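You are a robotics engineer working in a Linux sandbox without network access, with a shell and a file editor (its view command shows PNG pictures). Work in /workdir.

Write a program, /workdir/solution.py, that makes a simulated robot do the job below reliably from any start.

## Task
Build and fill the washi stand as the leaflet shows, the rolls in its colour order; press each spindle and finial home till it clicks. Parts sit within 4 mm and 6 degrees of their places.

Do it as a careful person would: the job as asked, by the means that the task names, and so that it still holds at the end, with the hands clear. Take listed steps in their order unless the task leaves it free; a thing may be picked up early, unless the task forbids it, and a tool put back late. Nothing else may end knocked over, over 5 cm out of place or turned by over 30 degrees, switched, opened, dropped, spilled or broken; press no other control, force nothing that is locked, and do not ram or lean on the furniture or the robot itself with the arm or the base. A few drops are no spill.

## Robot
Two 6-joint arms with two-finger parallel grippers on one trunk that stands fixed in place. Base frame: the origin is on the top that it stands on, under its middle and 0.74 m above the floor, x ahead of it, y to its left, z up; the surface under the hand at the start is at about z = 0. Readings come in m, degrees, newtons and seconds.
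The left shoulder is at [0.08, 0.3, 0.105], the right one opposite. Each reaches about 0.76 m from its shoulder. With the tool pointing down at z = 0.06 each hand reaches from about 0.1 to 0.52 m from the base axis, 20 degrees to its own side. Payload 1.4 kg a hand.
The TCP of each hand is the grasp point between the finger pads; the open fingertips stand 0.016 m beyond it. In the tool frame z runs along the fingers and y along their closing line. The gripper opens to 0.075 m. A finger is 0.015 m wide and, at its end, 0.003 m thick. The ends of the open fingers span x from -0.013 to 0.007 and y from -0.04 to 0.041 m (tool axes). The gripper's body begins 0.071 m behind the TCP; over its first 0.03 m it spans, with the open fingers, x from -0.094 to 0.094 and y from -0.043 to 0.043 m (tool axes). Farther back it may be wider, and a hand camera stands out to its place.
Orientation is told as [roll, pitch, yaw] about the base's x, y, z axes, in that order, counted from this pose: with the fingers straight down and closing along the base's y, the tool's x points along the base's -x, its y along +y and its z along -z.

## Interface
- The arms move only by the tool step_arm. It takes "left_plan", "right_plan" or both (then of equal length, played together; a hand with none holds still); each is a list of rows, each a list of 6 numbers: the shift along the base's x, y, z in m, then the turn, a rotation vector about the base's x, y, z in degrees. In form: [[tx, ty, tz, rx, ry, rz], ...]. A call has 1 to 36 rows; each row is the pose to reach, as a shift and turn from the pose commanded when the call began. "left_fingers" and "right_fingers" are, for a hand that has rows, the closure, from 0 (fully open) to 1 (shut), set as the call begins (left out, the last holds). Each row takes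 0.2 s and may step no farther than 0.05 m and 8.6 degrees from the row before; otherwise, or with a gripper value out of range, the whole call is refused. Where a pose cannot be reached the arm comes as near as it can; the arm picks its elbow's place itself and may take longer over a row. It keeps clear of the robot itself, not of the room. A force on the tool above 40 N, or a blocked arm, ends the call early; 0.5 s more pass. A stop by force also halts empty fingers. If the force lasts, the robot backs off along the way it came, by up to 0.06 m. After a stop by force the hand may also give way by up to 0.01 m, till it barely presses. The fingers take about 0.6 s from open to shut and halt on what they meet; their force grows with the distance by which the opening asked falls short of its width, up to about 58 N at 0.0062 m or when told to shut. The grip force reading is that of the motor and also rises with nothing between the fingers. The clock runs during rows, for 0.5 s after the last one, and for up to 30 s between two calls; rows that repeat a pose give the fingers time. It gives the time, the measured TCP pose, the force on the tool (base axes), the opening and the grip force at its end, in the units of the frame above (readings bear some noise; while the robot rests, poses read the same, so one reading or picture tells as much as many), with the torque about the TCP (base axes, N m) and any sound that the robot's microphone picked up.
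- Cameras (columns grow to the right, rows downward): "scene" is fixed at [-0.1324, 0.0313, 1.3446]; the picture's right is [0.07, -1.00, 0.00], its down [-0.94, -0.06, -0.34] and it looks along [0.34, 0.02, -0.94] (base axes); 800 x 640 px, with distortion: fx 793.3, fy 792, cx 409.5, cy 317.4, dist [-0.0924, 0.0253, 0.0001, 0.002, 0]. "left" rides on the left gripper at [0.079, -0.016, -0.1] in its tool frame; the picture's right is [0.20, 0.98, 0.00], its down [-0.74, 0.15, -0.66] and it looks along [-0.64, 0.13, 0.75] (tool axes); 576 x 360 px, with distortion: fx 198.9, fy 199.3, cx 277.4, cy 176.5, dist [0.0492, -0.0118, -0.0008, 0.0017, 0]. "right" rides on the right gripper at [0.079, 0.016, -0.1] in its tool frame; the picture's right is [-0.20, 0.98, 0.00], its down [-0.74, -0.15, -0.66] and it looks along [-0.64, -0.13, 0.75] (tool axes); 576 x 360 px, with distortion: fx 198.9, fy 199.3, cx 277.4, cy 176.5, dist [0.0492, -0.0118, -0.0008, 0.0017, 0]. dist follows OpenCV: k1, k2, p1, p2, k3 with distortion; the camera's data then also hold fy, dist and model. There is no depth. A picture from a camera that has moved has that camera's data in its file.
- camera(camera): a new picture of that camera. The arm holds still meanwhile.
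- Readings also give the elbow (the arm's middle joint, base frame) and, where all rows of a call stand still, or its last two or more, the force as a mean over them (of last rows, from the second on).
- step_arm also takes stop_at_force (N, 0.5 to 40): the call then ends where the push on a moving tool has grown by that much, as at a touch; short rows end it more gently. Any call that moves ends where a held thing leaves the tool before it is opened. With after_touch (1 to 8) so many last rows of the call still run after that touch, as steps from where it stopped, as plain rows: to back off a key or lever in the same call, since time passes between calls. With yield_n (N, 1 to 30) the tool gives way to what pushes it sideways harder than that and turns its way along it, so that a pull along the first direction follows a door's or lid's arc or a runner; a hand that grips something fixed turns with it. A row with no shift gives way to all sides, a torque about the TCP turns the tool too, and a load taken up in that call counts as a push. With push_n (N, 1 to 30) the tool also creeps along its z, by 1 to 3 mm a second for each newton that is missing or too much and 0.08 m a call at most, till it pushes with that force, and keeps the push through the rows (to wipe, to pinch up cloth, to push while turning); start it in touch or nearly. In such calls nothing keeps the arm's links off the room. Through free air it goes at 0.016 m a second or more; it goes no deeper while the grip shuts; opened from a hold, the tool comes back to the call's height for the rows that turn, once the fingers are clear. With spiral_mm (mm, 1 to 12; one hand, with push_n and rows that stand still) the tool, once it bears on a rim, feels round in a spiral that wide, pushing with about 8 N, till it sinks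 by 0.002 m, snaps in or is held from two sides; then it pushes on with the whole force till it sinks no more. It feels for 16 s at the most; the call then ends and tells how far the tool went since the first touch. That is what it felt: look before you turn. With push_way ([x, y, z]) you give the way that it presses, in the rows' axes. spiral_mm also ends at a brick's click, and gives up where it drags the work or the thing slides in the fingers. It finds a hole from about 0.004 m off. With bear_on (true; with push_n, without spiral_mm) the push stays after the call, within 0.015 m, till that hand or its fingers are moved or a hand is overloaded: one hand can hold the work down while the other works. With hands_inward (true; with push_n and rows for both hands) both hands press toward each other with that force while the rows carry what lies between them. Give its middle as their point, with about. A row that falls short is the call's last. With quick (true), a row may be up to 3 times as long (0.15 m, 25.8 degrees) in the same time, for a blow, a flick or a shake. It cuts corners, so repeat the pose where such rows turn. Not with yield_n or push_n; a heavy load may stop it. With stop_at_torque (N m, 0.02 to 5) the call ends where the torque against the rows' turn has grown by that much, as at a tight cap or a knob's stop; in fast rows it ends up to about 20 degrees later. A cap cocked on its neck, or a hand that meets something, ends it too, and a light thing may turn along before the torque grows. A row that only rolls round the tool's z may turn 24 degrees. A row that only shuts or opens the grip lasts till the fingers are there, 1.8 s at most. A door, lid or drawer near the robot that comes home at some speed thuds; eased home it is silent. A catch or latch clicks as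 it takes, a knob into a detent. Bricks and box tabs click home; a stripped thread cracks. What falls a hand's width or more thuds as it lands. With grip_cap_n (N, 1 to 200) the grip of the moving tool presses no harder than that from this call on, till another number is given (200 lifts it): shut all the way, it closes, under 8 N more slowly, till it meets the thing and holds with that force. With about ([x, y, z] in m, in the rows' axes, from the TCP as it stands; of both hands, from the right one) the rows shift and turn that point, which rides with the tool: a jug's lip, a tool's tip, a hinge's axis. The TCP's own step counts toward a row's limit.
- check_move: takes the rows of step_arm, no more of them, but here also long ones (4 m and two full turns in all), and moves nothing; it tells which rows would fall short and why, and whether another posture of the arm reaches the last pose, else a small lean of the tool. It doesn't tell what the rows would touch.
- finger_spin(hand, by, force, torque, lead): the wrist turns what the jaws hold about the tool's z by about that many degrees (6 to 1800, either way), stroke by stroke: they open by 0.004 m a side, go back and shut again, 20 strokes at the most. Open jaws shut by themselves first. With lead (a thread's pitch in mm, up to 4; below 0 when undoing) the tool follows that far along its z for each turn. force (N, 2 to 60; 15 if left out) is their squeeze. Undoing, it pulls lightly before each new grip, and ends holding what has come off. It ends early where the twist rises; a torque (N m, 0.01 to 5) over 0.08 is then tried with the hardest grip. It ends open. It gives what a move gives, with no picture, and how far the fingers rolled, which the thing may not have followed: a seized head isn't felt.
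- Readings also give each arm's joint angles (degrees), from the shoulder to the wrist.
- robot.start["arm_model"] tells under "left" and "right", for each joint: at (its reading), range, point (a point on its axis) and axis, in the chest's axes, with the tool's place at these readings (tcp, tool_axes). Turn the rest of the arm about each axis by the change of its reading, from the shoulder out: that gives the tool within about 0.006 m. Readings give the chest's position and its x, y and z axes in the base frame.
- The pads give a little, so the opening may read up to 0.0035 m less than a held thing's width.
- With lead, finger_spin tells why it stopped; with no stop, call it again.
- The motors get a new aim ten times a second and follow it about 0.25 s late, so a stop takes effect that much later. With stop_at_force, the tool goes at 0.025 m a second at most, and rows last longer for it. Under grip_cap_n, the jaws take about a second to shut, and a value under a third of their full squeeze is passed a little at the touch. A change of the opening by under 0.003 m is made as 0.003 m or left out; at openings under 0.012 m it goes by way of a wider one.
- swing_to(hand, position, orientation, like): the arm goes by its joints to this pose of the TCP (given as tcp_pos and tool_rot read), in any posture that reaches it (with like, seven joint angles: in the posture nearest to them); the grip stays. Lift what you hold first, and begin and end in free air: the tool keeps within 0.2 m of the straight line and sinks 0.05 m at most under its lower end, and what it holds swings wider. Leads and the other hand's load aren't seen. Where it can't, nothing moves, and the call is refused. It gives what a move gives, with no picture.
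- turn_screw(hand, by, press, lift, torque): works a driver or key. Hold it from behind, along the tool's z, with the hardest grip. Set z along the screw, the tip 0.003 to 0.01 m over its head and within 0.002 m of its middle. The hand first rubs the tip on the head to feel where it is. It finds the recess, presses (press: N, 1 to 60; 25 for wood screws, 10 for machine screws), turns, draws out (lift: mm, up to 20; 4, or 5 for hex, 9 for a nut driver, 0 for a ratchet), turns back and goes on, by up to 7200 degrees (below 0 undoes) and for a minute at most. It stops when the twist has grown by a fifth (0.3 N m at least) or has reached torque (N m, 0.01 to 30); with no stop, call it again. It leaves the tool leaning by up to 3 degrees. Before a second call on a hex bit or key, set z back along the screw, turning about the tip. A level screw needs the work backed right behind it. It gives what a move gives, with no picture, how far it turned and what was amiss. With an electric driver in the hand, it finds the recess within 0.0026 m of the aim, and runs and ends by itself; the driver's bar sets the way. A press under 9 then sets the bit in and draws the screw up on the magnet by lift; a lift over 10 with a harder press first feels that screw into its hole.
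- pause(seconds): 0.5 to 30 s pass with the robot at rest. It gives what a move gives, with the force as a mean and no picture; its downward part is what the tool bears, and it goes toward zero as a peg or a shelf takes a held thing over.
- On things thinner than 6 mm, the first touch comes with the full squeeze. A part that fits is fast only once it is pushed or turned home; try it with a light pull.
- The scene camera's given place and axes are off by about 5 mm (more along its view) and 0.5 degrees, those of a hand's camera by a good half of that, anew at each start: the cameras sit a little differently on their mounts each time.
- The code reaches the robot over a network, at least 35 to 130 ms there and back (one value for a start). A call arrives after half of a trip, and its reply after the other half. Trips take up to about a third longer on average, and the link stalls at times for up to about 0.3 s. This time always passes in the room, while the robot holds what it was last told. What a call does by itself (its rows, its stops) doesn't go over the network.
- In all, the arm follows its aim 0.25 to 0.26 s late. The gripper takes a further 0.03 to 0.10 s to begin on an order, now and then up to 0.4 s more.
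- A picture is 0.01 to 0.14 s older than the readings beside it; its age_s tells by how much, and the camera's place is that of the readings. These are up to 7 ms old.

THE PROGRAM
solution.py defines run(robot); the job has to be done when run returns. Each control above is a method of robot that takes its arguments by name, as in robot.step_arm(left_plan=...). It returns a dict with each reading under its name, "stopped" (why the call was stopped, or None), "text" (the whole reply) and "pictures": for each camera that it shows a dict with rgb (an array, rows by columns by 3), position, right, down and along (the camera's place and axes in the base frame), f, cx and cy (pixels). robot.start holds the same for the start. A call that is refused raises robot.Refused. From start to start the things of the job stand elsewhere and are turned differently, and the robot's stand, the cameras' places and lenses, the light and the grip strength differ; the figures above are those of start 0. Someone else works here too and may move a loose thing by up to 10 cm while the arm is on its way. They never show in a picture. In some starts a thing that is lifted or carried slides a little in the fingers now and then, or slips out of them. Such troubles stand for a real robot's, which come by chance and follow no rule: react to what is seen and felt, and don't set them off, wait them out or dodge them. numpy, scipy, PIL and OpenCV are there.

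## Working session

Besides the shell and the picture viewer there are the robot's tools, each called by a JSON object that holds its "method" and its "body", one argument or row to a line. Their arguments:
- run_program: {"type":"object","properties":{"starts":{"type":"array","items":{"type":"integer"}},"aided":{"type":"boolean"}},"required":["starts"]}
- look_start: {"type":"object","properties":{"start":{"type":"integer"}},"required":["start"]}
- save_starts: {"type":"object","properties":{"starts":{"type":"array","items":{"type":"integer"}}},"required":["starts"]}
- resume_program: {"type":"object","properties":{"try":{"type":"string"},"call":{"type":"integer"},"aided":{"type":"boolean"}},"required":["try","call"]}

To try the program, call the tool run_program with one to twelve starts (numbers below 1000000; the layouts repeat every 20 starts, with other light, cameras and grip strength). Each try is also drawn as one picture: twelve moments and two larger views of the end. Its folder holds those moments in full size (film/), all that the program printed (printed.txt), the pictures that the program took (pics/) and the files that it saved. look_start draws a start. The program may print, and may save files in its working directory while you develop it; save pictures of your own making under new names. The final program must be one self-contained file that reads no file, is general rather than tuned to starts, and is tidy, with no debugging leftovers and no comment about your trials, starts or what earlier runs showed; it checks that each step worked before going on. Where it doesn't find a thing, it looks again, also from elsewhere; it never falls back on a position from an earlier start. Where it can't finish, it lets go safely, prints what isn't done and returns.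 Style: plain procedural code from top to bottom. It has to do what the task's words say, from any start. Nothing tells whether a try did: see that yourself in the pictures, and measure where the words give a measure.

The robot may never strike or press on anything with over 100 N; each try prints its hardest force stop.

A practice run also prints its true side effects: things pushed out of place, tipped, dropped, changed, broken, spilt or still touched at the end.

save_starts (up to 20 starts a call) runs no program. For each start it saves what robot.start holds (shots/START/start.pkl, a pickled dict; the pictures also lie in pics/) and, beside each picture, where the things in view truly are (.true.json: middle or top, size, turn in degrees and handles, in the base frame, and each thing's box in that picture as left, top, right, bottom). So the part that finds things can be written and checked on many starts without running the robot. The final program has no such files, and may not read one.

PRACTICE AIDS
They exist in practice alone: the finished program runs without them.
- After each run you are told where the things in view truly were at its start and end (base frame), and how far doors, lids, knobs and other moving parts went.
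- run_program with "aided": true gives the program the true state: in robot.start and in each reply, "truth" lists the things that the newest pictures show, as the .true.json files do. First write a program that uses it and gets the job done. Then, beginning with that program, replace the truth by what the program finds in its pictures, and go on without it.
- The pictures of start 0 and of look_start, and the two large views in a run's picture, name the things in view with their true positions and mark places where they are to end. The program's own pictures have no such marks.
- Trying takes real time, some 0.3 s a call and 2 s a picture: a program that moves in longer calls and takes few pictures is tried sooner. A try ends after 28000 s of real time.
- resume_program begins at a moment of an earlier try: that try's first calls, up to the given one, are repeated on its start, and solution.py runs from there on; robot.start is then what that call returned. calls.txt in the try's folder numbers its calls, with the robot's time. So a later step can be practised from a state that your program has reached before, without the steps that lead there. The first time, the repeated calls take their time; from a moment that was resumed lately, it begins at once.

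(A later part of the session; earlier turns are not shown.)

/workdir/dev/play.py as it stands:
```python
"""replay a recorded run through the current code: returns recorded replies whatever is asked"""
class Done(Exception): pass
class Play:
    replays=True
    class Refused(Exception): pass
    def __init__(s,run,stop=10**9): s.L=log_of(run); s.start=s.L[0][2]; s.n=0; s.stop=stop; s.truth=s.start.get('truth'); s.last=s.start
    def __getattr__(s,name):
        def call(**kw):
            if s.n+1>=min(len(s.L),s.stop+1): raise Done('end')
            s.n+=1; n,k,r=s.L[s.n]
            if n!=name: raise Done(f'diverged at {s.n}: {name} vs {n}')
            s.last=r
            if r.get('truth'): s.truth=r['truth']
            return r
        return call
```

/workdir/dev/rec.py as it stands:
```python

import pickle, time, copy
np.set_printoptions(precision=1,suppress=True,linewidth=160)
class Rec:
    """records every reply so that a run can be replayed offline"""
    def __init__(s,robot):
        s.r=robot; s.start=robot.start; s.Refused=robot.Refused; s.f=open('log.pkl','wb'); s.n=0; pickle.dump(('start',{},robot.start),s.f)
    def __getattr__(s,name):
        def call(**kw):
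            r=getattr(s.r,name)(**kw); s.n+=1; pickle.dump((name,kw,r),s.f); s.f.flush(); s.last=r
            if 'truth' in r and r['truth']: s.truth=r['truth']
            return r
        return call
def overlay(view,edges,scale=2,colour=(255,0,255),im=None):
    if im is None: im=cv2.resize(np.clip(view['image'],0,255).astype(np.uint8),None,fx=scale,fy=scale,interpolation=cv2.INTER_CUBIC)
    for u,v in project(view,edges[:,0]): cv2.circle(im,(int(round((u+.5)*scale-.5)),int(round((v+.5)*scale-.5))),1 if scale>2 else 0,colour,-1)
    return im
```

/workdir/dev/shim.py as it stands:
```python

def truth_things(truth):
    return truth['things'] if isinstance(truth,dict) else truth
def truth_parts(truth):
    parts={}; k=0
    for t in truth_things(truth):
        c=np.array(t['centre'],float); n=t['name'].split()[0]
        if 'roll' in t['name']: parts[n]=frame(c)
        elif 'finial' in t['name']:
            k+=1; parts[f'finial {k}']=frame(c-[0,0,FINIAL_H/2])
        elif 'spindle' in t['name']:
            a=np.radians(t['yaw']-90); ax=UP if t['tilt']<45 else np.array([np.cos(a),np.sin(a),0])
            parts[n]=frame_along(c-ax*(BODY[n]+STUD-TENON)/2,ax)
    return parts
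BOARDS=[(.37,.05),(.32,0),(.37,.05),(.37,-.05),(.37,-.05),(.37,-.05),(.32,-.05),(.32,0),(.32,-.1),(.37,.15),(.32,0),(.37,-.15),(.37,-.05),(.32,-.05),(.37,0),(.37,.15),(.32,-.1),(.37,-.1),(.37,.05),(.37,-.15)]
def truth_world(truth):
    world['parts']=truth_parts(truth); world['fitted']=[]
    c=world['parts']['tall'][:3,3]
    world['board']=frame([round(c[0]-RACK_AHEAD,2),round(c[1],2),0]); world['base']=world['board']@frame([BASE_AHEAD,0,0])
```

```bash
cd /workdir; cat src/60_handling.py
```

```text
# ---------------------------------------------------------------- looking for parts

def ready(robot, hand):
    """Get the other arm out of the way and, the first time, learn this arm's errors at the base."""
    park(robot, OTHER[hand])
    settled = 3 * arms[hand]['trued']
    for distance, swing in [(0.18, 0), (0.12, 0.7), (0.12, -0.7), (0.15, 0.3), (0.15, -0.3), (0.22, 0)]:
        tool = viewpoint(hand, seat_of('medium')[:3, 3], distance, swing) if settled < 3 else None
        if tool is not None:
            travel(robot, hand, tool)
            settled += look(robot, hand)['settled']
    if settled < 2:
        raise Failed(f'the {hand} camera does not make out the board')
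    arms[hand]['trued'] = True


def look_at(robot, spot, distance, swing=0.0):
    """A view of a spot from the nearer hand that can get one, or None."""
    for hand in sorted(SIDE, key=lambda hand: -SIDE[hand] * spot[1]):
        tool = viewpoint(hand, spot, distance, swing)
        if tool is not None:
            ready(robot, hand)
            travel(robot, hand, tool, FULL_OPENING)
            return look(robot, hand)
    return None


def overview(robot):
    """A view from the scene camera with both arms drawn in."""
    for hand in SIDE:
        park(robot, hand)
    return scene_view(robot.camera(camera='scene')['pictures']['scene'])


def search(robot, wanted):
    """Look for parts where they were last, from the scene camera, then all over with the hands."""
    middle = world['board'][:3, 3]
    lasts = [world['last seen'].pop(name) * [1, 1, 0] for name in wanted if name in world['last seen']]
    spots = [np.array([x, y, 0]) for y in middle[1] + np.array([0.36, 0.12, -0.12, -0.36])
             for x in (0.12, middle[0] - 0.03, middle[0] + 0.16)]
    for spot, swing in ([(spot, 0) for spot in lasts] + [(None, 0)]
                        + [(spot, swing) for swing in (0, 0.8, -0.8) for spot in spots]):
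        if not set(wanted) & set(missing_parts()):
            break
        if spot is None:
            view, spot, reach = overview(robot), middle, 0.7
        else:
            view, reach = look_at(robot, spot, 0.17, swing), 0.2
        for odd in (False, True) if view else ():
            names = [name for name in missing_parts() if name in world['handled'] or not odd]
            spot_parts(view, names, spot, reach, odd, world['mirages'])
    return not set(wanted) & set(missing_parts())


def check_on(view, name):
    """Review the surroundings of a part and tell whether it is seen about where it was thought to be."""
    before = middle_of(name, world['parts'][name])
    unconfirmed, twin = review(view, before, 0.15), name
    if kind_of(name) == 'finial':               # they are all alike, so the nearest one gets the name
        twins = [twin for twin in FINIALS.values() if twin in loose_parts() and twin in world['parts']]
        twin = min(twins, default=name,
                   key=lambda twin: np.linalg.norm(middle_of(twin, world['parts'][twin]) - before))
        poses = {new: world['parts'].pop(old) for new, old in {name: twin, twin: name}.items()
                 if old in world['parts']}
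        world['parts'].update(poses)
    if name not in world['parts']:
        world['mirages'].append((name, before))
        return False
    return twin not in unconfirmed and np.linalg.norm(middle_of(name, world['parts'][name]) - before) < 0.03


def is_in_place(view, name):
    """Whether the picture shows a part, by its outline and its colour, within 4 mm of its place."""
    view, solids = seeking(view, name), table_solids(but=[name])
    found = fit_part(view, name, place_of(name)[0], spread_of([1.5, 1.5, 0.1], 1.2), solids,
                     0.5 * (kind_of(name) == 'finial'))
    colour = colour_match(view, name, found['pose'], solids)
    return (found['merit'] > 0.45 and colour > 0.35 and found['merit'] + colour > 1.1
            and np.linalg.norm(found['step'][3:]) < 0.004)


def is_on_stand(robot, name):
    """Look for a part in its place, from more than one side if need be, and note the outcome."""
    seat = place_of(name)[0]
    for swing in (0, 0.8, -0.8):
        view = look_at(robot, seat[:3, 3], 0.09, swing)
        if view and is_in_place(view, name):
            world['parts'][name] = place_of(name)[0]
            return True
    if name in world['parts'] and np.linalg.norm(world['parts'][name][:3, 3] - seat[:3, 3]) < 0.02:
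        world['last seen'][name] = world['parts'].pop(name)[:3, 3]
    return False


# ---------------------------------------------------------------- taking and leaving

def close_on(robot, hand, name, tool, width, excess=0.002):
    """From just above a part, go down round it and grip it; it may feel wider by the excess."""
    settle(robot, hand, backed_off(tool, 0.018), 0.0015)
    for slack in (0.012, 0.007, 0.005, 0.004):
        glide(robot, hand, tool)
        off = difference(true_tool(hand), tool)[3:]
        if off[2] > slack:
            shift(robot, hand, 0.04)
            raise Failed('the fingers do not get down round it')
        if np.linalg.norm(off * [1, 1, 0.6]) < 0.0012:
            break
    set_fingers(robot, hand, 0, 18 if kind_of(name) == 'roll' else 200)
    world['handled'].add(name)
    if not -0.0045 < arms[hand]['opening'] - width < excess:
        set_fingers(robot, hand, width + WIDE)
        raise Failed('the fingers did not close on it')
    arms[hand].update(holds=(name, centred(name, inverse(true_tool(hand)) @ world['parts'][name])),
                      gripped=arms[hand]['opening'])


def locate(robot, name):
    """Find a part and make sure of it, and of what lies around it, from straight above."""
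    for swing in (0, 0.3, -0.6, 0.9, -1.2, 1.5):
        if not search(robot, [name]):
            world['mirages'].clear()
            raise Failed('it is nowhere to be seen')
        view = look_at(robot, middle_of(name, world['parts'][name]), 0.1, swing)
        if view and check_on(view, name):
            return
    if name in world['parts']:
        world['mirages'].append((name, middle_of(name, world['parts'].pop(name))))
    raise Failed('it could not be made out from close by')


def take(robot, name, aside=False):
    """Pick up a located part; give the hand, and the pose to leave it in unless it goes to its place."""
    for _ in range(10):
        move = plan_move(name, world['hand'], aside)
        if move['merit'] < 0:
            raise Failed('no grip on it is within reach')
        hand, above = move['hand'], backed_off(move['tool'], 0.045)
        world['bad grips'].append((hand, move['tool']))
        ready(robot, hand)
        if is_allowed(robot, hand, above, move['tool'], move['opening']):
            break
    else:
        raise Failed('the robot is in its own way')
    world['hand'] = hand
    travel(robot, hand, above, move['opening'])
    view = look(robot, hand)
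    found = fit_resting(seeking(view, name), name, world['parts'][name], table_solids(but=[name]))
    if (found['score'] < 3 and found['merit'] < 0.55) or np.linalg.norm(found['step'][3:]) > 0.008:
        check_on(view, name)
        raise Failed('it is not where it was')
    world['parts'][name] = found['pose']
    close_on(robot, hand, name, found['motion'] @ move['tool'], move['width'])
    world['bad grips'].pop()
    world['clicked'] = False
    glide(robot, hand, raised(true_tool(hand), HOVER))
    measure_hold(look(robot, hand), hand, 3)
    return hand, move['rest']


def measure_hold(view, hand, doubt=1):
    """Measure how the part sits between the fingers; tell how far it had shifted, or None if unseen."""
    name, held = arms[hand]['holds']
    view = seeking(dict(view, blockers=gripper_solids(view['tool'], arms[hand]['opening'])), name)
    fits = []
    for degrees, millimetres, bonus in [(doubt, 0.5 * doubt, 0.22), (6, 3, 0), (12, 5, 0)]:
        spread = spread_of([0.6, degrees, 0.6], [millimetres, 0.5, millimetres], view['tool'][:3, :3])
        found = fit_part(view, name, view['tool'] @ held, spread, table_solids(),
                         pivot=place(view['tool'], PINCH))
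        colour = colour_match(view, name, found['pose'], table_solids())
        fits.append(dict(found, worth=found['merit'] + found['share'] + colour + bonus))
    best = max(fits, key=lambda found: found['worth'])
    if best['share'] < 0.4:
        return None
    arms[hand]['holds'] = name, inverse(view['tool']) @ best['pose']
    return np.linalg.norm(best['step'] * [0.03, 0.03, 0.03, 1, 1, 1])


def leaving_tool(hand, pose, rise):
    """The best tool pose that brings the part, as it is held now, to this pose, or None."""
    name, held = arms[hand]['holds']
    for higher in (0, 0.002, 0.005):
        grips = {'poses': inverse(held)[None], 'width': arms[hand]['gripped']}
        ways = best_turns(hand, name, raised(pose, higher), grips, (NARROW,), rise)
        if ways['merit'][0] > 0:
            return ways['tools'][0]
    return None


def let_go(robot, hand, pose, rise):
    name = arms[hand]['holds'][0]
    arms[hand]['holds'], world['parts'][name] = None, pose
    set_fingers(robot, hand, arms[hand]['gripped'] + NARROW + 0.002)
    glide(robot, hand, backed_off(true_tool(hand), rise))


def put_down(robot, hand, wanted=None):
    """Lay the held part on open ground, in the wanted pose if that can be done."""
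    name = arms[hand]['holds'][0]
    for pose in ([] if wanted is None else [wanted]) + free_poses(name):
        tool = leaving_tool(hand, pose, HOVER)
        if tool is None:
            continue
        travel(robot, hand, raised(tool, 0.04))
        view = look(robot, hand)
        measure_hold(view, hand)
        review(view, pose[:3, 3], 0.12)
        if distance_to(middle_of(name, pose), table_solids()[1:]) < 0.04:
            continue
        tool = tool_for(hand, pose, tool)
        settle(robot, hand, raised(tool, 0.008), 0.002)
        glide(robot, hand, tool)
        return let_go(robot, hand, pose, HOVER)
    put_down_anyhow(robot, hand)


def put_down_anyhow(robot, hand):
    """Let go of the held part just over open ground, however it sits in the fingers."""
    name, held = arms[hand]['holds']
    balls = hand_balls(hand, arms[hand]['opening'] + WIDE, arms[hand]['holds'])
    for pose in free_poses(name):
        tools = frame(pose[:3, 3]) @ TURNS @ frame(0 * UP, TOOL_DOWN)
        tools = raised(tools, ground(pose[:3, 3]) + 0.003 - place(tools[0], balls[:, :3])[:, 2].min())
        gap = clearance(hand, tools, balls, table_solids() + room_solids(hand))
        room = leeway(hand, tools) * (gap > 0.001)
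        if room.max() > 10:
            travel(robot, hand, raised(tools[room.argmax()], 0.03))
            settle(robot, hand, tools[room.argmax()], 0.002, 3)
            return let_go(robot, hand, true_tool(hand) @ held, HOVER)
    raise Failed('there is no place to lay it down')


# ---------------------------------------------------------------- putting on

def aim(robot, hand, offset, tool):
    """Look at the stand and at the held part, and bring the part to an offset from its place."""
    name = arms[hand]['holds'][0]
    for _ in range(4):
        before = world['base']
        view = look(robot, hand)
        stand, shifted = fit_stand(view, 0.3, 1), measure_hold(view, hand)
        if shifted is None or stand['merit'] < 0.25:
            raise Failed('it or the stand is not seen clearly')
        move_stand(stand['motion'])
        if shifted < 0.003 and np.abs(world['base'] - before).max() < 0.01:
            tool = tool_for(hand, frame(offset) @ place_of(name)[0], tool)
            settle(robot, hand, tool, 0.001 if kind_of(name) == 'roll' else 0.0006)
            return tool
        tool = bring_over(robot, hand)
    raise Failed('it keeps shifting')


def bring_over(robot, hand):
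    seat, rise = place_of(arms[hand]['holds'][0])
    tool = leaving_tool(hand, seat, rise + 0.015)
    if tool is None:
        raise Failed('it sits too badly in the fingers')
    tool = tool_for(hand, raised(seat, rise + 0.015), tool)
    travel(robot, hand, tool)
    return tool


def off_place(hand):
    """The offset of the held part from its place."""
    name, held = arms[hand]['holds']
    return (true_tool(hand) @ held - place_of(name)[0])[:3, 3]


def sink(robot, hand, height, force):
    """Lower the held part toward a height, free to give way sideways and with so much force at most."""
    name, held = arms[hand]['holds']
    start, joints, tool = arms[hand]['read'], arms[hand]['joints'], true_tool(hand)
    give = joint_torques(hand, start, (start @ held)[:3, 3]) / JOINT_STIFFNESS
    depth = off_place(hand)[2] - height
    path = joints_for(hand, raised(tool, -np.linspace(0, depth, int(abs(depth) / 0.006) + 2)[1:]))
    poses = arm_chain(hand, path[[*range(len(path)), -1]])[0]
    stopped, push = step(robot, hand, poses)['stopped'], 0
    while not stopped and push < force and off_place(hand)[2] > height + 0.002:
        push, origin = push + 2, poses[-1]
        poses = arm_chain(hand, path[[-1, -1]] + push * give)[0]
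        stopped = step(robot, hand, poses, origin)['stopped']
    return off_place(hand)[2] - height


def thread_roll(robot, hand):
    """Slide the held roll down its spindle and leave it there."""
    name = arms[hand]['holds'][0]
    tool, rise = bring_over(robot, hand), place_of(name)[1]
    for _ in range(3):
        tool = aim(robot, hand, rise * UP, tool)
        seat = place_of(name)[0]
        tips = place(tool_for(hand, seat, tool), hand_balls(hand, arms[hand]['opening'])[:, :3])[:, 2].min()
        if sink(robot, hand, rise - STUD - 0.008, 6) < 0.004:
            sink(robot, hand, 0.001 + max(BASE_TOP + 0.001 - tips, 0), 2)
            return let_go(robot, hand, seat, rise + 0.02)
        settle(robot, hand, tool_for(hand, raised(seat, rise + 0.008), tool), 0.003)
    raise Failed('it catches on the spindle')


def start_in(robot, hand):
    """Set the held spindle into its hole, or the held finial onto its stud, with light touches.

    Each touch is made where the hole most likely is after the misses so far.
    """
    tool, rise = bring_over(robot, hand), place_of(arms[hand]['holds'][0])[1]
    tool, rim = aim(robot, hand, (rise + 0.008) * UP, tool), rise
    spots = np.mgrid[-10:11, -10:11, 0:1].reshape(3, -1).T * 0.0005
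    odds = np.exp(-(spots**2).sum(1) / 0.0025**2 - (spots @ tool[:3, 1])**2 / 0.002**2)
    for _ in range(14):
        tool = aim(robot, hand, spots[odds.argmax()] + (rim + 0.003) * UP, tool)
        sink(robot, hand, rim - 0.005, 0)
        touch = off_place(hand)
        for radius in (0.003, 0.006):
            if off_place(hand)[2] > rise - 0.004:
                feel_round(robot, hand, radius)
        if off_place(hand)[2] < rise - 0.003 and sink(robot, hand, 0.002, 4) < 0.6 * rise - 0.002:
            return
        odds *= 1 - 0.9 * np.exp(-((spots - touch)[:, :2]**2).sum(1) / 0.0012**2)
        rim = np.clip(touch[2], rise - 0.002, rise + 0.004)
        shift(robot, hand, 0.011)
    raise Failed('it does not go in')


def feel_round(robot, hand, radius):
    """Move the hand's command once round a level circle."""
    angles = np.linspace(0, 2.2 * np.pi, 13)
    shifts = radius * np.column_stack([np.cos(angles), np.sin(angles), 0 * angles])
    step(robot, hand, frame(np.vstack([shifts, np.zeros((2, 3))])) @ arms[hand]['read'])


def wrist_lever(hand, tool, point):
    return np.abs(joint_torques(hand, tool, point)[..., 3:]).max(-1)


def grip_to_press(robot, name):
    """Take hold of a part that sits loose in its place, in the way that loads a wrist least."""
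    seat, grips, moves = place_of(name)[0], grip_sets(name)[0], []
    for hand, ways in ways_at(name, seat, grips).items():
        worth = np.minimum(ways['merit'], 0.7) - 8 * wrist_lever(hand, ways['tools'], seat[:3, 3])
        k = np.where(ways['merit'] > 0, worth, -9).argmax()
        if ways['merit'][k] > 0:
            moves.append((worth[k] + 0.15 * (hand == world['hand']), hand, ways['tools'][k], ways['opening'][k]))
    if not moves:
        raise Failed('no grip on it is within reach')
    _, hand, tool, opening = max(moves, key=lambda move: move[0])
    ready(robot, hand)
    travel(robot, hand, raised(tool, 0.045), opening)
    view = look(robot, hand)
    move_stand(fit_stand(view, 0.3, 1)['motion'])
    if not is_in_place(view, name):
        raise Failed('it has not stayed in its place')
    tool = place_of(name)[0] @ inverse(seat) @ tool
    close_on(robot, hand, name, raised(tool, 0.002), grips['width'], 0.004)
    return hand


def press(robot, hand):
    """Press the held part straight down, harder and harder, till it clicks; then ease off."""
    name, held = arms[hand]['holds']
    start, joints = arms[hand]['read'], arms[hand]['joints']
    give = joint_torques(hand, start, (start @ held)[:3, 3]) / JOINT_STIFFNESS
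    sunk, origin = frame(-UP * np.clip(off_place(hand)[2], 0, 0.005)), start
    force = 0
    while not world['clicked'] and force < 36:
        force += 6
        poses = sunk @ arm_chain(hand, joints + np.outer([force - 3, force, force], give))[0]
        if step(robot, hand, poses, origin)['stopped']:
            return
        origin = poses[-1]
    step(robot, hand, sunk @ arm_chain(hand, joints + np.outer([*range(force - 6, -1, -6), 0], give))[0], origin)
```

```bash
cd /workdir; cat src/35_finding.py; cat /tmp/pr.py; cat solution.py | tail -60
```

```text
# ---------------------------------------------------------------- finding things

# Each material against the grey mat: log red/green, log blue/green, and how dark and how
# bright it may be beside its surroundings.
COLOURS = {'pink': (0.34, 0.16, 0.55, 2.0), 'red': (0.8, -0.06, 0.4, 1.2),
           'orange': (0.45, -0.7, 0.45, 1.3), 'yellow': (0.1, -0.9, 0.55, 1.7),
           'green': (-0.42, -0.58, 0.3, 1.3), 'teal': (-0.82, 0.05, 0.3, 1.3),
           'blue': (-0.25, 0.58, 0.3, 1.3), 'purple': (0.34, 0.43, 0.3, 1.2),
           'black': (0.08, -0.1, 0.0, 0.42), 'white': (-0.02, 0.02, 1.3, 9.0),
           'finial': (0.25, -0.19, 0.25, 0.7), 'spindle': (0.22, -0.28, 0.45, 1.6),
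           'shade': (0.08, -0.13, 0.55, 9.0)}
GRID = 0.002


def ground(points):
    """The height of the table, the mat, the rack or the base under points."""
    height = np.zeros(np.shape(points)[:-1])
    for pose, half, top in [(world['board'], BOARD_HALF, MAT_TOP), (world['base'], BASE_HALF, BASE_TOP),
                            (world['board'] @ frame([RACK_AHEAD, 0, 0]), RACK_HALF, RACK_TOP)]:
        inside = (np.abs(place(inverse(pose), points)[..., :2]) < half).all(-1)
        height = np.where(inside, top, height)
    return height


def add_colours(view):
    """Give a view its colours against the mat's grey and its brightness against the surroundings."""
    spots = np.mgrid[-0.145:0.145:25j, -0.325:0.325:50j, 0.008:0.008:1j].reshape(3, -1).T
    spots = place(world['board'], spots)
    spots = spots[in_picture(view, spots) & ~hidden(spots, view['camera'][:3, 3],
                                                    view['blockers'] + table_solids()[1:], 0.004)]
    if len(spots) > 30:
        grey = np.median(sample(view['image'], project(view, spots)[None])[0], 0)
        world['grey'][view['name']] = grey / grey.mean()
    image = view['image'] / world['grey'].get(view['name'], world['grey']['scene'])
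    image = np.where(view['image'].min(-1, keepdims=True) > 205, image.mean(-1, keepdims=True), image)
    logs, level = np.log(image + 15), image.mean(-1)
    floor = 0.35 * np.percentile(level, 65)
    around = np.exp(cv2.GaussianBlur(np.log(np.maximum(level, floor)), (0, 0), 25))
    view['colours'] = np.dstack([logs[..., 0] - logs[..., 1], logs[..., 2] - logs[..., 1],
                                 level / around, 0.035 + 2.5 / (level + 15)]).astype(np.float32)
    return view


def seeking(view, name):
    """The view with a map of how much it looks like a part's material, from 0 to 1."""
    material = 'spindle' if name in SPINDLES else name.split()[0]
    if material not in view:
        *hue, darkest, brightest = np.float32(COLOURS[material])
        colours = view['colours']
        depth = np.clip(colours[..., :2] @ hue / np.dot(hue, hue), 0.65, 1.7)
        off_hue = np.linalg.norm(colours[..., :2] - depth[..., None] * hue, axis=-1)
        off_hue /= colours[..., 3] + 0.1 * depth * np.linalg.norm(hue)
        off_level = (colours[..., 2] - np.clip(colours[..., 2], darkest, brightest)) / 0.1
        view[material] = np.exp(-(off_hue**2 + off_level**2) / 2)
        if name in SPINDLES:                    # beech is redder than the table, unless overexposed
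            redness = cv2.GaussianBlur(colours[..., 0] + 0.5 * colours[..., 1], (0, 0), 0.8)
            view[material] *= np.clip(np.maximum(redness / 0.04, (view['image'][..., 0] - 235) / 15), 0, 1)
    return dict(with_wood(view, 0.2 * view[material]), alike=view[material])


def part_surface(name):
    """Points on a part where it has its own colour, and the normals there."""
    rings = []
    for z0, z1, r0, r1 in SECTIONS[kind_of(name)]:
        for share in np.linspace(0, 1, int((z1 - z0 + 0.003) / 0.005) + 2)[1:-1]:
            rings.append((z0 + share * (z1 - z0), r0 + share * (r1 - r0), z1 - z0, r0 - r1))
    if kind_of(name) == 'roll':
        rings += [(side * ROLL_H / 2, r, 0, side) for side in (1, -1) for r in (0.0178, 0.0188, 0.0198)]
    elif kind_of(name) == 'finial':
        rings += [(FINIAL_H, 0.004, 0, 1), (0, 0.012, 0, -1)]
    else:
        rings += [(BODY[name], 0.0075, 0, 1), (0, 0.0105, 0, -1)]
    points = [circle(z * UP, radius)[::3, 0] for z, radius, _, _ in rings]
    normals = [unit(out * unit(ring * [1, 1, 0]) + up * UP) for ring, (_, _, out, up) in zip(points, rings)]
    return np.vstack(points), np.vstack(normals)


def colour_match(view, name, pose, solids):
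    """How well the visible surface of a part in this pose has the part's colour."""
    points, normals = part_surface(name)
    points, eye = place(pose, points), view['camera'][:3, 3]
    facing = (normals @ pose[:3, :3].T * unit(eye - points)).sum(1) > 0.3
    points = points[facing & in_picture(view, points)]
    points = points[~hidden(points, eye, part_solids(name, pose) + solids, -0.0003)
                    & ~hidden(points, eye, view['blockers'], 0.002)]
    if len(points) <= 8:
        return 0.0
    pixels = project(view, points[None])
    alike = sample(view['alike'], pixels)
    if name != 'white':
        return alike.mean()
    shaded = sample(seeking(view, 'shade')['alike'], pixels)    # white turns greyish in a shadow
    return max(alike.mean(), np.maximum(alike, shaded).mean() - 0.25)


def resting_poses(name, odd):
    """How a part can rest with its middle over the origin: as it usually does, or otherwise."""
    sections = SECTIONS[kind_of(name)]
    low, high, radius = sections[0][0], sections[-1][1], width_of(name) / 2
    centred = frame(-UP * (low + high) / 2)
    standing = [frame(UP * (high - low) / 2, spin(0, flip)) @ centred for flip in (0, np.pi)]
    lying = [frame(UP * radius, spin(2, heading) @ spin(1, np.pi / 2)) @ centred
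             for heading in np.radians(np.arange(0, 360, 15))]
    if name in SPINDLES:
        return standing if odd else lying
    if kind_of(name) == 'roll':
        return lying[:12] if odd else standing[:1]
    return standing[1:] + lying[::2] if odd else standing[:1]


def seeds(view, name, centre, reach, solids, odd):
    """Poses around a centre where a part's footprint covers its colour best."""
    points, normals = part_surface(name)
    poses = resting_poses(name, odd)
    low = np.maximum(centre[:2] - reach, [-0.04, world['board'][1, 3] - 0.56]) - 0.04
    high = np.minimum(centre[:2] + reach, world['board'][:2, 3] + [0.34, 0.56]) + 0.04
    grid = np.moveaxis(np.mgrid[low[0]:high[0]:GRID, low[1]:high[1]:GRID, 0:1][..., 0], 0, -1)
    grid[..., 2] = ground(grid)
    height = np.mean([place(pose, points)[normals @ pose[2, :3] > 0.4, 2].mean() for pose in poses])
    tops = grid + height * UP
    alike = sample(view['alike'], project(view, tops)) * in_picture(view, tops)
    lit = alike > 0.05
    alike[lit] *= ~hidden(tops[lit], view['camera'][:3, 3], view['blockers'] + solids, 0.001)
    responses = []
    for pose in poses:
        cells = np.round(place(pose, points)[normals @ pose[2, :3] > 0.4, :2] / GRID).astype(int) + 35
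        footprint = np.zeros((71, 71), np.float32)
        np.add.at(footprint, tuple(cells.T), 1 / len(cells))
        responses.append(cv2.filter2D(alike, -1, cv2.GaussianBlur(footprint, (0, 0), 0.8)
                                      - 0.8 * cv2.GaussianBlur(footprint, (0, 0), 7)))
    best = np.max(responses, 0) * (np.linalg.norm(grid[..., :2] - centre[:2], axis=-1) < reach)
    peaks = np.argwhere((best == cv2.dilate(best, np.ones((11, 11)))) & (best > max(0.08, 0.5 * best.max())))
    peaks = sorted(map(tuple, peaks), key=lambda peak: -best[peak])[:6]
    order = [np.argsort([-response[peak] for response in responses]) for peak in peaks]
    return [frame(grid[peak]) @ poses[k] for peak, ranks in zip(peaks, order)
            for k in ranks[:6 if odd else 1]]


def turned_over(name, pose):
    """The pose with a part's ends swapped and its thick middle left in place."""
    middle = BODY[name] / 2 if name in SPINDLES else 0
    return pose @ frame(UP * middle, spin(0, np.pi)) @ frame(-UP * middle)


def on_a_step(name, pose):
    """The pose itself or, across a step in the ground, lying level on it and leaning on it."""
    foot = middle_of(name, pose) * [1, 1, 0]
    rim = circle(0 * UP, width_of(name) / 2)[:, 0]
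    heights, under = ground(foot + rim), ground(foot)
    if np.ptp(heights) == 0 or name in SPINDLES or pose[2, 2] < 0.9:
        return [pose]
    uphill = unit((heights - heights.mean()) @ rim)
    slope = min(np.ptp(heights) / (np.ptp((rim @ uphill)[heights < heights.max()]) + 1e-6), 0.4)
    leaning = nudge(np.r_[np.cross(uphill, UP) * np.arcsin(slope), UP * slope * (rim @ uphill).max()],
                    foot + heights.min() * UP)
    return [raised(pose, heights.max() - under), raised(pose, heights.min() - under),
            leaning @ raised(pose, heights.min() - under)]


def fit_resting(view, name, pose, solids):
    """Fit a part that rests near this pose; the result's score tells how surely it is there."""
    tilt, height = (4, 1.2) if 0.9 < pose[2, 2] < 0.999 else (0.7, 0.5)
    wood = 0.5 if kind_of(name) == 'finial' or (name in SPINDLES and pose[2, 2] < 0.9) else 0
    result = fit_part(view, name, pose, spread_of([tilt, tilt, 8], [4, 4, height]), solids, wood)
    colour = colour_match(view, name, result['pose'], solids)
    points = part_surface(name)[0]
    points = place(result['pose'], points[np.hypot(*points.T[:2]) > 0.01])
    points = np.vstack([points, middle_of(name, result['pose'])])
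    sure = (result['merit'] > 0.4 and colour > 0.35 and result['merit'] + colour > 1.05
            and distance_to(points, solids).min() > -0.004)
    if name in SPINDLES and pose[2, 2] < 0.9 and ground(points[-1]) == RACK_TOP:
        sure = False                            # the rack itself looks like a spindle lying on it
    usual = 1 if points[:, 2].min() < RACK_TOP - 0.003 or name == 'tall' else 0.8
    return dict(result, colour=colour,
                score=sure * usual * (result['merit'] - 0.3) * colour * result['count'])


def find_part(view, name, centre, reach, odd, mirages):
    """The best fit of a part within reach of a centre, away from its mirages."""
    view, solids = seeking(view, name), table_solids(but=[name])
    poses = seeds(view, name, centre, reach, solids, odd)
    if name in SPINDLES:
        holes = [rack_pose(y) for y in ([-0.075, 0, 0.075] if odd else [0] if name == 'tall' else [])]
        poses += [turned_over(name, pose) for pose in poses if not odd]
        poses += [hole for hole in holes if np.linalg.norm(hole[:2, 3] - centre[:2]) < reach]
    for other, spot in mirages:
        if other.split()[0] == name.split()[0]:
            poses = [pose for pose in poses if np.linalg.norm(middle_of(name, pose) - spot) > 0.02]
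    fits = [fit_resting(view, name, start, solids) for pose in poses for start in on_a_step(name, pose)]
    return max(fits, key=lambda result: result['score'], default={'score': 0})


def in_plain_view(view, name, pose):
    points = place(pose, part_surface(name)[0])
    return np.mean(in_picture(view, points) & ~hidden(points, view['camera'][:3, 3],
                                                      view['blockers'] + table_solids(but=[name])[1:], 0.002)) > 0.7


def spot_parts(view, names, centre, reach, odd=False, mirages=()):
    """Search a picture for parts and note those that it shows, the surest first."""
    fits = {name: find_part(view, name, centre, reach, odd, mirages) for name in names}
    found = []
    while fits:
        name = max(fits, key=lambda name: fits[name]['score'])
        best = fits.pop(name)
        if best['score'] < 5:
            break
        world['parts'][name] = best['pose']
        found.append(name)
        for other, result in fits.items():
            if result['score'] and np.linalg.norm(middle_of(other, result['pose'])
                                                  - middle_of(name, best['pose'])) < 0.08:
                fits[other] = find_part(view, other, centre, reach, odd, mirages)
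    return found


def review(view, centre, reach):
    """Bring what is known of the loose parts around a centre up to date; give those left unconfirmed."""
    near = {name: world['parts'].pop(name) for name in loose_parts() if name in world['parts']
            and np.linalg.norm((middle_of(name, world['parts'][name]) - centre)[:2]) < reach - 0.01}
    names = [name for name in loose_parts() if name not in world['parts'] or name in SPINDLES[:2]]
    spot_parts(view, names, centre, reach)
    unconfirmed = []
    for name, pose in near.items():
        middle = middle_of(name, pose)
        twins = [twin for twin in (FINIALS.values() if kind_of(name) == 'finial' else [name])
                 if twin in names and twin not in world['parts']]
        if not twins or distance_to(middle, table_solids()[3:]) < 0.004:
            continue
        if in_plain_view(view, name, pose):
            mistaken = [other for other in loose_parts() if other not in names and kind_of(other) == kind_of(name)]
            if spot_parts(view, twins[:1], middle, 0.03, odd=True) or spot_parts(view, mistaken, middle, 0.02):
                continue
            faint = fit_resting(seeking(view, name), name, pose, table_solids())
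            if faint['merit'] < 0.25 or faint['merit'] + faint['colour'] < 0.8:
                continue
        world['parts'][twins[0]] = pose
        unconfirmed.append(twins[0])
    return unconfirmed


def sweep(view, outline, around, reach, degrees, grid):
    """The level pose, of a grid of them around one, in which an outline lies best on the picture."""
    outline = outline[::len(outline) // 150 + 1]
    grain = cv2.GaussianBlur(view['grain'], (0, 0), 3)
    offsets = np.arange(-reach, reach, grid)
    best, found = -1e9, around
    for yaw in np.radians(np.arange(-degrees, degrees + 1, 3)):
        for ahead in offsets:
            pose = frame([ahead, 0, 0]) @ around @ frame(0 * UP, spin(2, yaw))
            edges = carried(pose, outline)
            points = edges[:, 0] + np.outer(offsets, [0, 1, 0])[:, None]
            seen = sample(grain, project(view, points)) * in_picture(view, points)[..., None]
            merit = seen.reshape(len(offsets), -1) @ grain_wanted(*as_seen(view, edges)[1:]).ravel()
            if merit.max() > best:
                best, found = merit.max(), frame([0, offsets[merit.argmax()], 0]) @ pose
    return found


def fit_level(view, edges, pivot, degrees, millimetres):
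    """Fit edges that can only slide and turn on the table."""
    return fit(view, lambda motion: carried(motion, edges), pivot,
               spread_of([0.001, 0.001, degrees], [millimetres, millimetres, 0.001]))


def find_board(view):
    """Place the board and the base by the scene camera's picture, and true up that camera."""
    board = sweep(view, board_outline(np.eye(4)), frame([0.35, 0, 0]), 0.25, 12, 0.01)
    world['board'], world['base'] = board, board @ frame([BASE_AHEAD, 0, 0])
    edges = visible_edges(view, np.vstack([board_outline(board), base_outline(world['base'])]),
                          table_solids())
    motion = fit_level(view, edges, board[:3, 3], 2, 8)['motion']
    world['board'], world['base'] = motion @ world['board'], motion @ world['base']
    edges = carried(motion, edges)
    full = fit(view, lambda motion: carried(motion, edges), board[:3, 3], spread_of(0.5, [3, 3, 10]))
    view['camera'] = world['scene camera'] = inverse(full['motion']) @ view['camera']
    return full['share'] > 0.5


def stand_outline(eye):
    """The edges of the base and of the spindles that are home in it."""
    return np.vstack([base_outline(world['base'])] + [part_outline(size, world['parts'][size], eye)
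                                                      for size in SPINDLES if size in world['fitted']])


def fit_stand(view, degrees, millimetres):
    edges = visible_edges(view, stand_outline(view['camera'][:3, 3]), table_solids())
    return fit_level(view, edges, world['base'][:3, 3], degrees, millimetres)


def move_stand(motion):
    world['base'] = motion @ world['base']
    for name in world['fitted']:
        world['parts'][name] = motion @ world['parts'][name]


def follow_stand(view):
    """If the stand is not where it was, find where the picture shows it; tell whether it had moved."""
    here = fit_stand(view, 0.5, 1.5)
    if here['count'] < 80 or here['merit'] > 0.35:
        return False
    motion = sweep(view, base_outline(np.eye(4)), world['base'], 0.12, 45, 0.005) @ inverse(world['base'])
    move_stand(motion)
    there = fit_stand(view, 2, 4)
    moved = there['count'] > 80 and there['merit'] > max(here['merit'] + 0.2, 0.45)
    move_stand(there['motion'] if moved else inverse(motion))
    return moved


def look(robot, hand):
    """A picture from a hand's camera, with that camera's true pose."""
    view = make_view(hand, robot.camera(camera=hand)['pictures'][hand])
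    note_pose(hand, view['camera'] @ inverse(arms[hand]['given']))
    settle_view(view, hand)
    if arms[hand]['trued'] and follow_stand(view):
        settle_view(view, hand)
    return add_colours(view)


def scene_view(picture):
    view = make_view('scene', picture)
    view['blockers'] = arm_solids('left') + arm_solids('right')
    if 'scene camera' in world:
        view['camera'] = world['scene camera']
        follow_stand(view)
    elif not find_board(view):
        del world['scene camera']
        raise Failed('the board is not seen')
    view['blockers'] += furniture()
    return add_colours(view)


exec(open('dev/load.py').read())
import re,collections
D=pickle.load(open('runs/012_start0/probe.pkl','rb'))
C=collections.Counter(); free=[]; edge=[]
for h,H,T,n,t,reads in D:
    if 'every row' in t: C['ok']+=1; free.append((h,T)); continue
    m=re.findall(r'row (\d+): ([^;]*); short by ([\d.]+) m and ([\d.]+)',t)
    if not m: C[t[:60]]+=1; continue
    row,why,sm,sd=m[0]; C[(int(row)==n,why)]+=1
    if int(row)==n and 'meet' in why and 0.001<float(sm)<0.115 and float(sd)<1.5:
        edge.append((h,frame(unit(H[:3,3]-T[:3,3])*float(sm))@T,why,unit(H[:3,3]-T[:3,3])))
reads=D[0][-1]
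if __name__=='__main__':
    print(C); print(len(free),len(edge))
    print(sorted(collections.Counter(re.findall(r'short by ([\d.]+) m',' '.join(d[4] for d in D if d[4].count('short by')==1 and f'row {d[3]}:' in d[4]))).items()))
            if troubles.count(str(why)) > 4:
                break
    raise Failed(f'{name} could not be put in its place')


def run(robot):
    take_readings(robot.start)
    for hand in SIDE:
        fit_mount(make_view(hand, robot.start['pictures'][hand]), hand)
    try:
        spot_parts(scene_view(robot.start['pictures']['scene']), PARTS, world['board'][:3, 3], 0.7)
        search(robot, PARTS)
    except (Failed, robot.Refused) as why:
        print(f'First survey: {why}')
    try:
        if 'scene camera' not in world:
            overview(robot)
        for name in PARTS:
            if name not in world['fitted']:
                add_part(robot, name)
        print('The stand is built and filled.')
    except (Failed, robot.Refused) as why:
        print(f'Stopped: {why}. Not done:', ', '.join(name for name in PARTS if name not in world['fitted']))
    for hand in SIDE:
        try:
            free_hands(robot)
            park(robot, hand)
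        except (Failed, robot.Refused) as why:
            print(f'The {hand} arm could not be drawn in: {why}')


def run(robot):
    import pickle,time
    take_readings(robot.pause(seconds=0.5))
    world['board']=frame([0.32,-0.1,0]); rng=np.random.default_rng(2); out=[]
    for opening in (0.0,0.035,0.059):
      for hand in SIDE: set_fingers(robot,hand,opening)
      t0=time.time(); n0=len(out)
      while time.time()-t0<400 and len(out)<n0+900:
        hand=rng.choice(['left','right']); s=SIDE[hand]
        centre=np.array([(0.06,0.3*s),(0.06,0.3*s),(0.06,-0.3*s),(0,0),(0.03,-0.15*s)][rng.integers(5)])
        a=rng.uniform(-2.2,2.2); r=rng.uniform(0.04,0.18)*(0.4 if centre[0]==0.03 else 1)
        p=np.r_[centre+r*np.array([np.cos(a),np.sin(a)]),rng.uniform(0.01,0.1)]
        T=frame(p,tool_axes(rng.uniform(-np.pi,np.pi),rng.uniform(-0.7,1.0))@spin(0,rng.normal()*0.1))
        if joint_room(arm_joints(hand,T))<4: continue
        B=hand_balls(hand,0.03)
        if (place(T,B[:,:3])[:,2]-B[:,3]).min()<0: continue
        ok=False
        for _ in range(10):
            d=unit(np.r_[np.cos(a),np.sin(a),0]*rng.uniform(0,1)+[rng.uniform(0,1),0,rng.uniform(0,1)])
            H=frame(0.12*d)@T
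            if (joint_room(arm_joints(hand,np.array([frame(k*d)@T for k in (0.03,0.06,0.09,0.12)])))>3).all(): ok=True; break
        if not ok: continue
        j0=arms[hand]['joints']; j1=arm_joints(hand,H); mid=np.radians([0,10,90,70,0,0]); m0=mid.copy(); m0[0]=j0[0]; m1=mid.copy(); m1[0]=j1[0]*0.6; m1[3:]=j1[3:]
        way=np.vstack([np.linspace(j0,m0,3)[1:],np.linspace(m0,m1,6)[1:],np.linspace(m1,j1,5)[1:]])
        poses=list(arm_chain(hand,way)[0])+[T]
        try: rep=robot.check_move(**as_plan(hand,poses))
        except robot.Refused as e: rep={'text':'REFUSED '+str(e)}
        out.append((hand,H,T,len(poses),rep['text'],{h:arms[h]['read'] for h in SIDE},opening))
    pickle.dump(out,open('probe.pkl','wb')); print(len(out))
```

```bash
cd /workdir; ls -lt /tmp/*.py | head -30; ls dev; cat dev/load.py; cat dev/mc.py
```

```text
-rw-r--r-- 1 agent agent 98918 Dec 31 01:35 /tmp/sol_017.py
-rw-r--r-- 1 agent agent   664 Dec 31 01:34 /tmp/f8.py
-rw-r--r-- 1 agent agent  1075 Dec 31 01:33 /tmp/f7.py
-rw-r--r-- 1 agent agent  1377 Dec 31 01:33 /tmp/e4.py
-rw-r--r-- 1 agent agent   988 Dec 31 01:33 /tmp/f6.py
-rw-r--r-- 1 agent agent   892 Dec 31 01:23 /tmp/f5.py
-rw-r--r-- 1 agent agent   826 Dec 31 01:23 /tmp/f4.py
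-rw-r--r-- 1 agent agent  1821 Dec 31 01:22 /tmp/f3.py
-rw-r--r-- 1 agent agent  1134 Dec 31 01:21 /tmp/f2.py
-rw-r--r-- 1 agent agent  1344 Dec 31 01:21 /tmp/f1.py
-rw-r--r-- 1 agent agent 98718 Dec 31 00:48 /tmp/sol_015.py
-rw-r--r-- 1 agent agent   836 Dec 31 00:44 /tmp/m2.py
-rw-r--r-- 1 agent agent  1208 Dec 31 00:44 /tmp/e3.py
-rw-r--r-- 1 agent agent   790 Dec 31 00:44 /tmp/m1.py
-rw-r--r-- 1 agent agent  1980 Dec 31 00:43 /tmp/e2.py
-rw-r--r-- 1 agent agent  4897 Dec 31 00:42 /tmp/e1.py
-rw-r--r-- 1 agent agent   536 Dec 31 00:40 /tmp/a.py
-rw-r--r-- 1 agent agent   270 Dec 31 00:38 /tmp/b.py
-rw-r--r-- 1 agent agent 23337 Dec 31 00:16 /tmp/probe2.py
-rw-r--r-- 1 agent agent 96788 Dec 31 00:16 /tmp/sol_014.py
-rw-r--r-- 1 agent agent  2486 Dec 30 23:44 /tmp/e.py
-rw-r--r-- 1 agent agent   824 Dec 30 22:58 /tmp/pr.py
-rw-r--r-- 1 agent agent 93248 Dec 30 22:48 /tmp/sol_011.py
-rw-r--r-- 1 agent agent 93248 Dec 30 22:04 /tmp/sol011.py
-rw-r--r-- 1 agent agent 90281 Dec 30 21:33 /tmp/sol010.py
-rw-r--r-- 1 agent agent 89347 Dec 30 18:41 /tmp/sol009.py
-rw-r--r-- 1 agent agent 87927 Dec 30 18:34 /tmp/sol008.py
-rw-r--r-- 1 agent agent   933 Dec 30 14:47 /tmp/k.py
-rw-r--r-- 1 agent agent   305 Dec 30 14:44 /tmp/c.py
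ba.py
bak
build.sh
cam.py
e2.py
ed.py
errfit.py
fing.py
fing2.py
fit0.py
hl.py
holds.py
kin.py
load.py
mc.py
play.py
probe.py
rec.py
rp.py
shim.py
short.py
t1.py
t2.py
t3.py
t4.py
t5.py
tr.sh
trace.py
x1.py
x2.py
x3.py
x4.py
import pickle,time,sys,glob,json
for f in sorted(glob.glob('/workdir/src/[0-9]*.py')): exec(compile(open(f).read(),f,'exec'))
np.set_printoptions(precision=3,suppress=True,linewidth=160)
def start_of(s): return pickle.load(open(f'/workdir/shots/{s}/start.pkl','rb'))
def grid(ims,n):
    ims=list(ims)
    while len(ims)%n: ims.append(ims[0]*0)
    return np.vstack([np.hstack(ims[i:i+n]) for i in range(0,len(ims),n)])[:,:,::-1]
exec(open('/workdir/dev/rec.py').read())
np.set_printoptions(precision=2)
def log_of(run):
    out=[]
    with open(glob.glob(f'/workdir/runs/{run}/log.pkl')[0],'rb') as f:
        while True:
            try: out.append(pickle.load(f))
            except EOFError: return out
exec(open('/workdir/dev/shim.py').read())
_L={}
def state(run,n):
    """the program's knowledge just after call n of a run (needs dev/rp.py or the run's own state.pkl); gives the view if it was a picture"""
    if run not in _L:
        import os
        p=f'/workdir/runs/{run}/state.pkl'
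        if os.path.exists(p):
            S={}
            with open(p,'rb') as f:
                while True:
                    try: k,x=pickle.load(f); S[k]=x
                    except EOFError: break
        else: S=pickle.load(open(f'/tmp/state_{run}.pkl','rb'))
        _L[run]=log_of(run),S
    L,S=_L[run]; v,w,a=copy.deepcopy(S[n]); world.clear(); world.update(w); arms.clear(); arms.update(a)
    if v is None: return None
    view=make_view(v['name'],L[n][2]['pictures'][v['name']]); view.update(v); return add_colours(view)
def drawn(v,scale=2,names=None):
    eye=v['camera'][:3,3]
    im=overlay(v,visible_edges(v,np.vstack([board_outline(world['board']),stand_outline(eye)]),table_solids()),scale,(0,255,0))
    for n,P in world['parts'].items():
        if n not in held_parts() and n not in world['fitted']:
            im=overlay(v,visible_edges(v,part_outline(n,P,eye),table_solids()),scale,(0,255,255),im)
    a=arms.get(v['name'])
    if a and a['holds']:
        n,H=a['holds']; P=v['tool']@H
        im=overlay(v,visible_edges(dict(v,blockers=gripper_solids(v['tool'],a['opening'])),part_outline(n,P,eye),part_solids(n,P)),scale,(255,0,255),im)
    return im
exec(open('/workdir/dev/load.py').read())
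TR=[truth_parts(json.load(open(glob.glob(f'/workdir/shots/{s}/pics/*scene*.true.json')[0]))) for s in range(20)]
def setup(board,parts,fitted=()):
    world.update(board=frame([*board,0]),parts=dict(parts),fitted=list(fitted)); world['bad grips']=[]
    world['base']=world['board']@frame([BASE_AHEAD,0,0])
    for n in fitted: world['parts'][n]=place_of(n)[0]
    if 'tall' not in fitted: world['parts']['tall']=rack_pose(0)
    arms.clear()
    for h in SIDE: note_pose(h,parked(h)); arms[h].update(opening=0.075)
def merits(name):
    out=[]
    for grips in grip_sets(name):
        t=ways_at(name,world['parts'][name],grips); out.append(best_move(grips,t,t)['merit'])
    return np.array(out)
```

```bash
cd /workdir; cat runs/017_start56/printed.txt | tail -30; cat dev/trace.py; cat dev/rec.py; cat dev/rp.py
```

```text
[307] blue: it is not where it was
[371] black: the fingers do not get down round it
[387] black: the fingers do not get down round it
[388] black: the left arm did not get there
[389] black: the left arm did not get there
[390] black: the left arm did not get there
[391] black: the left arm did not get there
[392] black: the left arm did not get there
[392] Stopped: black could not be put in its place. Not done: black, white, finial 1, finial 2, finial 3
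[393] The left arm could not be drawn in: the left arm did not get there

def _trace():
    import functools, builtins
    G=globals(); S={'robot':None}
    def P(*a):
        if 'f' not in S: S['f']=open('/dev/null' if hasattr(type(S['robot']),'replays') else 'trace.txt','w')
        builtins.print(f"[{S['robot'].n if S['robot'] else 0}]",*a,flush=True,file=S['f'])
    def P2(*a): P('!!',*a); builtins.print(f"[{S['robot'].n if S['robot'] else 0}]",*a,flush=True)
    G['print']=P2; G['_S']=S
    def wrap(name,after):
        f=G[name]
        def g(*a,**k):
            S.setdefault('in',[]).append(name); t=time.process_time()
            try: r=f(*a,**k)
            finally: S['in'].pop(); S.setdefault('cpu',{}); S['cpu'][name]=S['cpu'].get(name,0)+time.process_time()-t
            after(r,*a,**k); return r
        G[name]=g
    mm=lambda v:(np.asarray(v)*1000).round(1)
    def fit_(r,view,*a):
        S['fit']=r; S.setdefault('fits',[]).append(r)
    wrap('fit',fit_)
    def sv(r,view,h): S['sv']=f"{S['fit']['count']}/{S['fit']['share']:.2f} {np.degrees(np.linalg.norm(S['fit']['step'][:3])):.1f}d {np.linalg.norm(S['fit']['step'][3:])*1000:.1f}mm"
    wrap('settle_view',sv)
    def fs(r,view,*a): S['st']=f"{r['count']}/{r['merit']:.2f}"
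    wrap('fit_stand',fs)
    wrap('look',lambda v,robot,h:P('   look',h[0],S['sv'],'stand',S.get('st'),'' if v['settled'] else 'UNSETTLED'))
    wrap('follow_stand',lambda r,v:r and P('STAND MOVED',mm(world['base'][:2,3])))
    def pm(m,name,*a,**k):
        P(' plan',name,f"{m['merit']:.2f}",*([m['hand'],'at',mm(middle_of(name,world['parts'][name])),'ax',world['parts'][name][:3,2].round(2).tolist(),f"lean {np.degrees(np.arctan2(*(-world['parts'][name][:3,2]@m['tool'][:3,[0,2]]))):.0f} w{m['width']*1000:.0f} o{m['opening']*1000:.0f}",'RELAY' if m['rest'] is not None else ''] if 'hand' in m else []))
    wrap('plan_move',pm)
    def fr(r,view,name,*a):
        if not any(x in S['in'] for x in ('spot_parts',)): P(f"   refit {r['score']:.0f} m{r['merit']:.2f} c{r['colour']:.2f}",mm(r['step'][3:]))
    wrap('fit_resting',fr)
    wrap('spot_parts',lambda r,v,names,c,reach,odd=False,m=():names and P('   spot',v['name'],'odd' if odd else '',r if len(r)<9 else len(r),'missing',missing_parts()))
    def mh(r,view,h,d=1):
        a,_,b=S['fits'][-3:]; H=arms[h]['holds'][1]; P(f"   hold {a['count']} m{a['merit']:.2f}/{b['merit']:.2f} s{a['share']:.2f} shift",None if r is None else round(r*1000,1))
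    wrap('measure_hold',mh)
    wrap('feel_round',lambda r,robot,h,rad:P('  feel',rad,'off',mm((true_tool(h)@arms[h]['holds'][1])[:3,3]-place_of(arms[h]['holds'][0])[0][:3,3])))
    def sk(r,robot,h,height,force):
        name,H=arms[h]['holds']; T=true_tool(h)@H
        P('  sink',f'{height*1000:.0f} short {r*1000:.1f}','off',mm(T[:3,3]-place_of(name)[0][:3,3]),'F',arms[h]['force'])
    wrap('sink',sk)
    wrap('press',lambda r,robot,h:P('  press',world['clicked'],f"lever {wrist_lever(h,true_tool(h),place_of(arms[h]['holds'][0])[0][:3,3]):.3f} h {off_place(h)[2]*1000:.1f} F",S.get('F'),'after',arms[h]['force']))
    def st(r,robot,h,*a,**k):
        if 'press' in S['in'] and (r.get('heard') or arms[h]['force'][2]>28): S['F']=arms[h]['force']
        if r.get('heard') or r['stopped']: P('  HEARD' if r.get('heard') else '  STOP',r.get('heard'),r['stopped'],S['in'])
    wrap('step',st)
    def ip(r,view,name): P(f"   in place {name} {bool(r)} {S['fit']['count']} m{S['fit']['merit']:.2f}",mm(S['fit']['step'][3:]),f"c{S.get('cm',0):.2f}")
    wrap('colour_match',lambda r,*a:S.update(cm=r))
    wrap('is_in_place',ip)
    wrap('is_allowed',lambda r,*a:r or P('  NOT ALLOWED',getattr(S['robot'],'last',{}).get('text','')[:200]))
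    wrap('close_on',lambda r,robot,h,name,tool,w,*a:P('  gripped',name,arms[h]['opening'],'off',mm(difference(tool,true_tool(h))[3:])))
    wrap('route',lambda *a:None); wrap('best_take',lambda r,n,p:None)
    wrap('add_part',lambda r,robot,name:P('DONE',name,'t',round(time.process_time())))
    run0=G['run']
    def run(robot):
        S['robot']=robot=robot if hasattr(type(robot),'replays') else Rec(robot)
        try: run0(robot)
        finally: P('cpu',{k:round(v) for k,v in S['cpu'].items() if v>3},round(time.process_time()))
    G['run']=run
_trace()

import pickle, time, copy
np.set_printoptions(precision=1,suppress=True,linewidth=160)
class Rec:
    """records every reply so that a run can be replayed offline"""
    def __init__(s,robot):
        s.r=robot; s.start=robot.start; s.Refused=robot.Refused; s.f=open('log.pkl','wb'); s.n=0; pickle.dump(('start',{},robot.start),s.f)
    def __getattr__(s,name):
        def call(**kw):
            r=getattr(s.r,name)(**kw); s.n+=1; pickle.dump((name,kw,r),s.f); s.f.flush(); s.last=r
            if 'truth' in r and r['truth']: s.truth=r['truth']
            return r
        return call
def overlay(view,edges,scale=2,colour=(255,0,255),im=None):
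    if im is None: im=cv2.resize(np.clip(view['image'],0,255).astype(np.uint8),None,fx=scale,fy=scale,interpolation=cv2.INTER_CUBIC)
    for u,v in project(view,edges[:,0]): cv2.circle(im,(int(round((u+.5)*scale-.5)),int(round((v+.5)*scale-.5))),1 if scale>2 else 0,colour,-1)
    return im
"""replay a run with the solution that made it; keeps the state at the measure_hold / chosen calls"""
import sys,io,contextlib,glob,pickle,copy
sys.path.insert(0,'/workdir/dev')
def replay(sol,run,stop,hooks=None,quiet=True):
    G={}; exec(compile(open(sol).read(),sol,'exec'),G)
    def log_of(run):
        out=[]
        with open(glob.glob(f'/workdir/runs/{run}/log.pkl')[0],'rb') as f:
            while True:
                try: out.append(pickle.load(f))
                except EOFError: return out
    G['log_of']=log_of; exec(open('/workdir/dev/play.py').read(),G)
    robot=G['Play'](run,stop)
    for name,h in (hooks or {}).items():
        def mk(f,h):
            def g(*a,**k):
                r=f(*a,**k); h(G,robot.n,r,*a); return r
            return g
        G[name]=mk(G[name],h)
    with contextlib.redirect_stdout(io.StringIO()) if quiet else contextlib.nullcontext():
        try: G['run'](robot)
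        except G['Done'] as e: G['why']=str(e)
    return G
if __name__=='__main__':
    # usage: rp.py sol run stop  -> /tmp/state_<run>.pkl with every look's view and state
    S={}
    def keep(G,n,r,*a):
        v=a[0] if isinstance(a[0],dict) else r
        S[n]=({k:x for k,x in v.items() if k in ('name','camera','blockers','focal','centre','lens','tool','settled')},copy.deepcopy(G['world']),copy.deepcopy(G['arms']))
    def keep2(G,n,r,*a): S[n]=(None,copy.deepcopy(G['world']),copy.deepcopy(G['arms']))
    G=replay(sys.argv[1],sys.argv[2],int(sys.argv[3]),{'look':keep,'measure_hold':keep,'step':keep2,'scene_view':lambda G,n,r,*a:keep(G,n,r,r)}); print(G.get('why'))
    pickle.dump(S,open(f'/tmp/state_{sys.argv[2]}.pkl','wb'))
```

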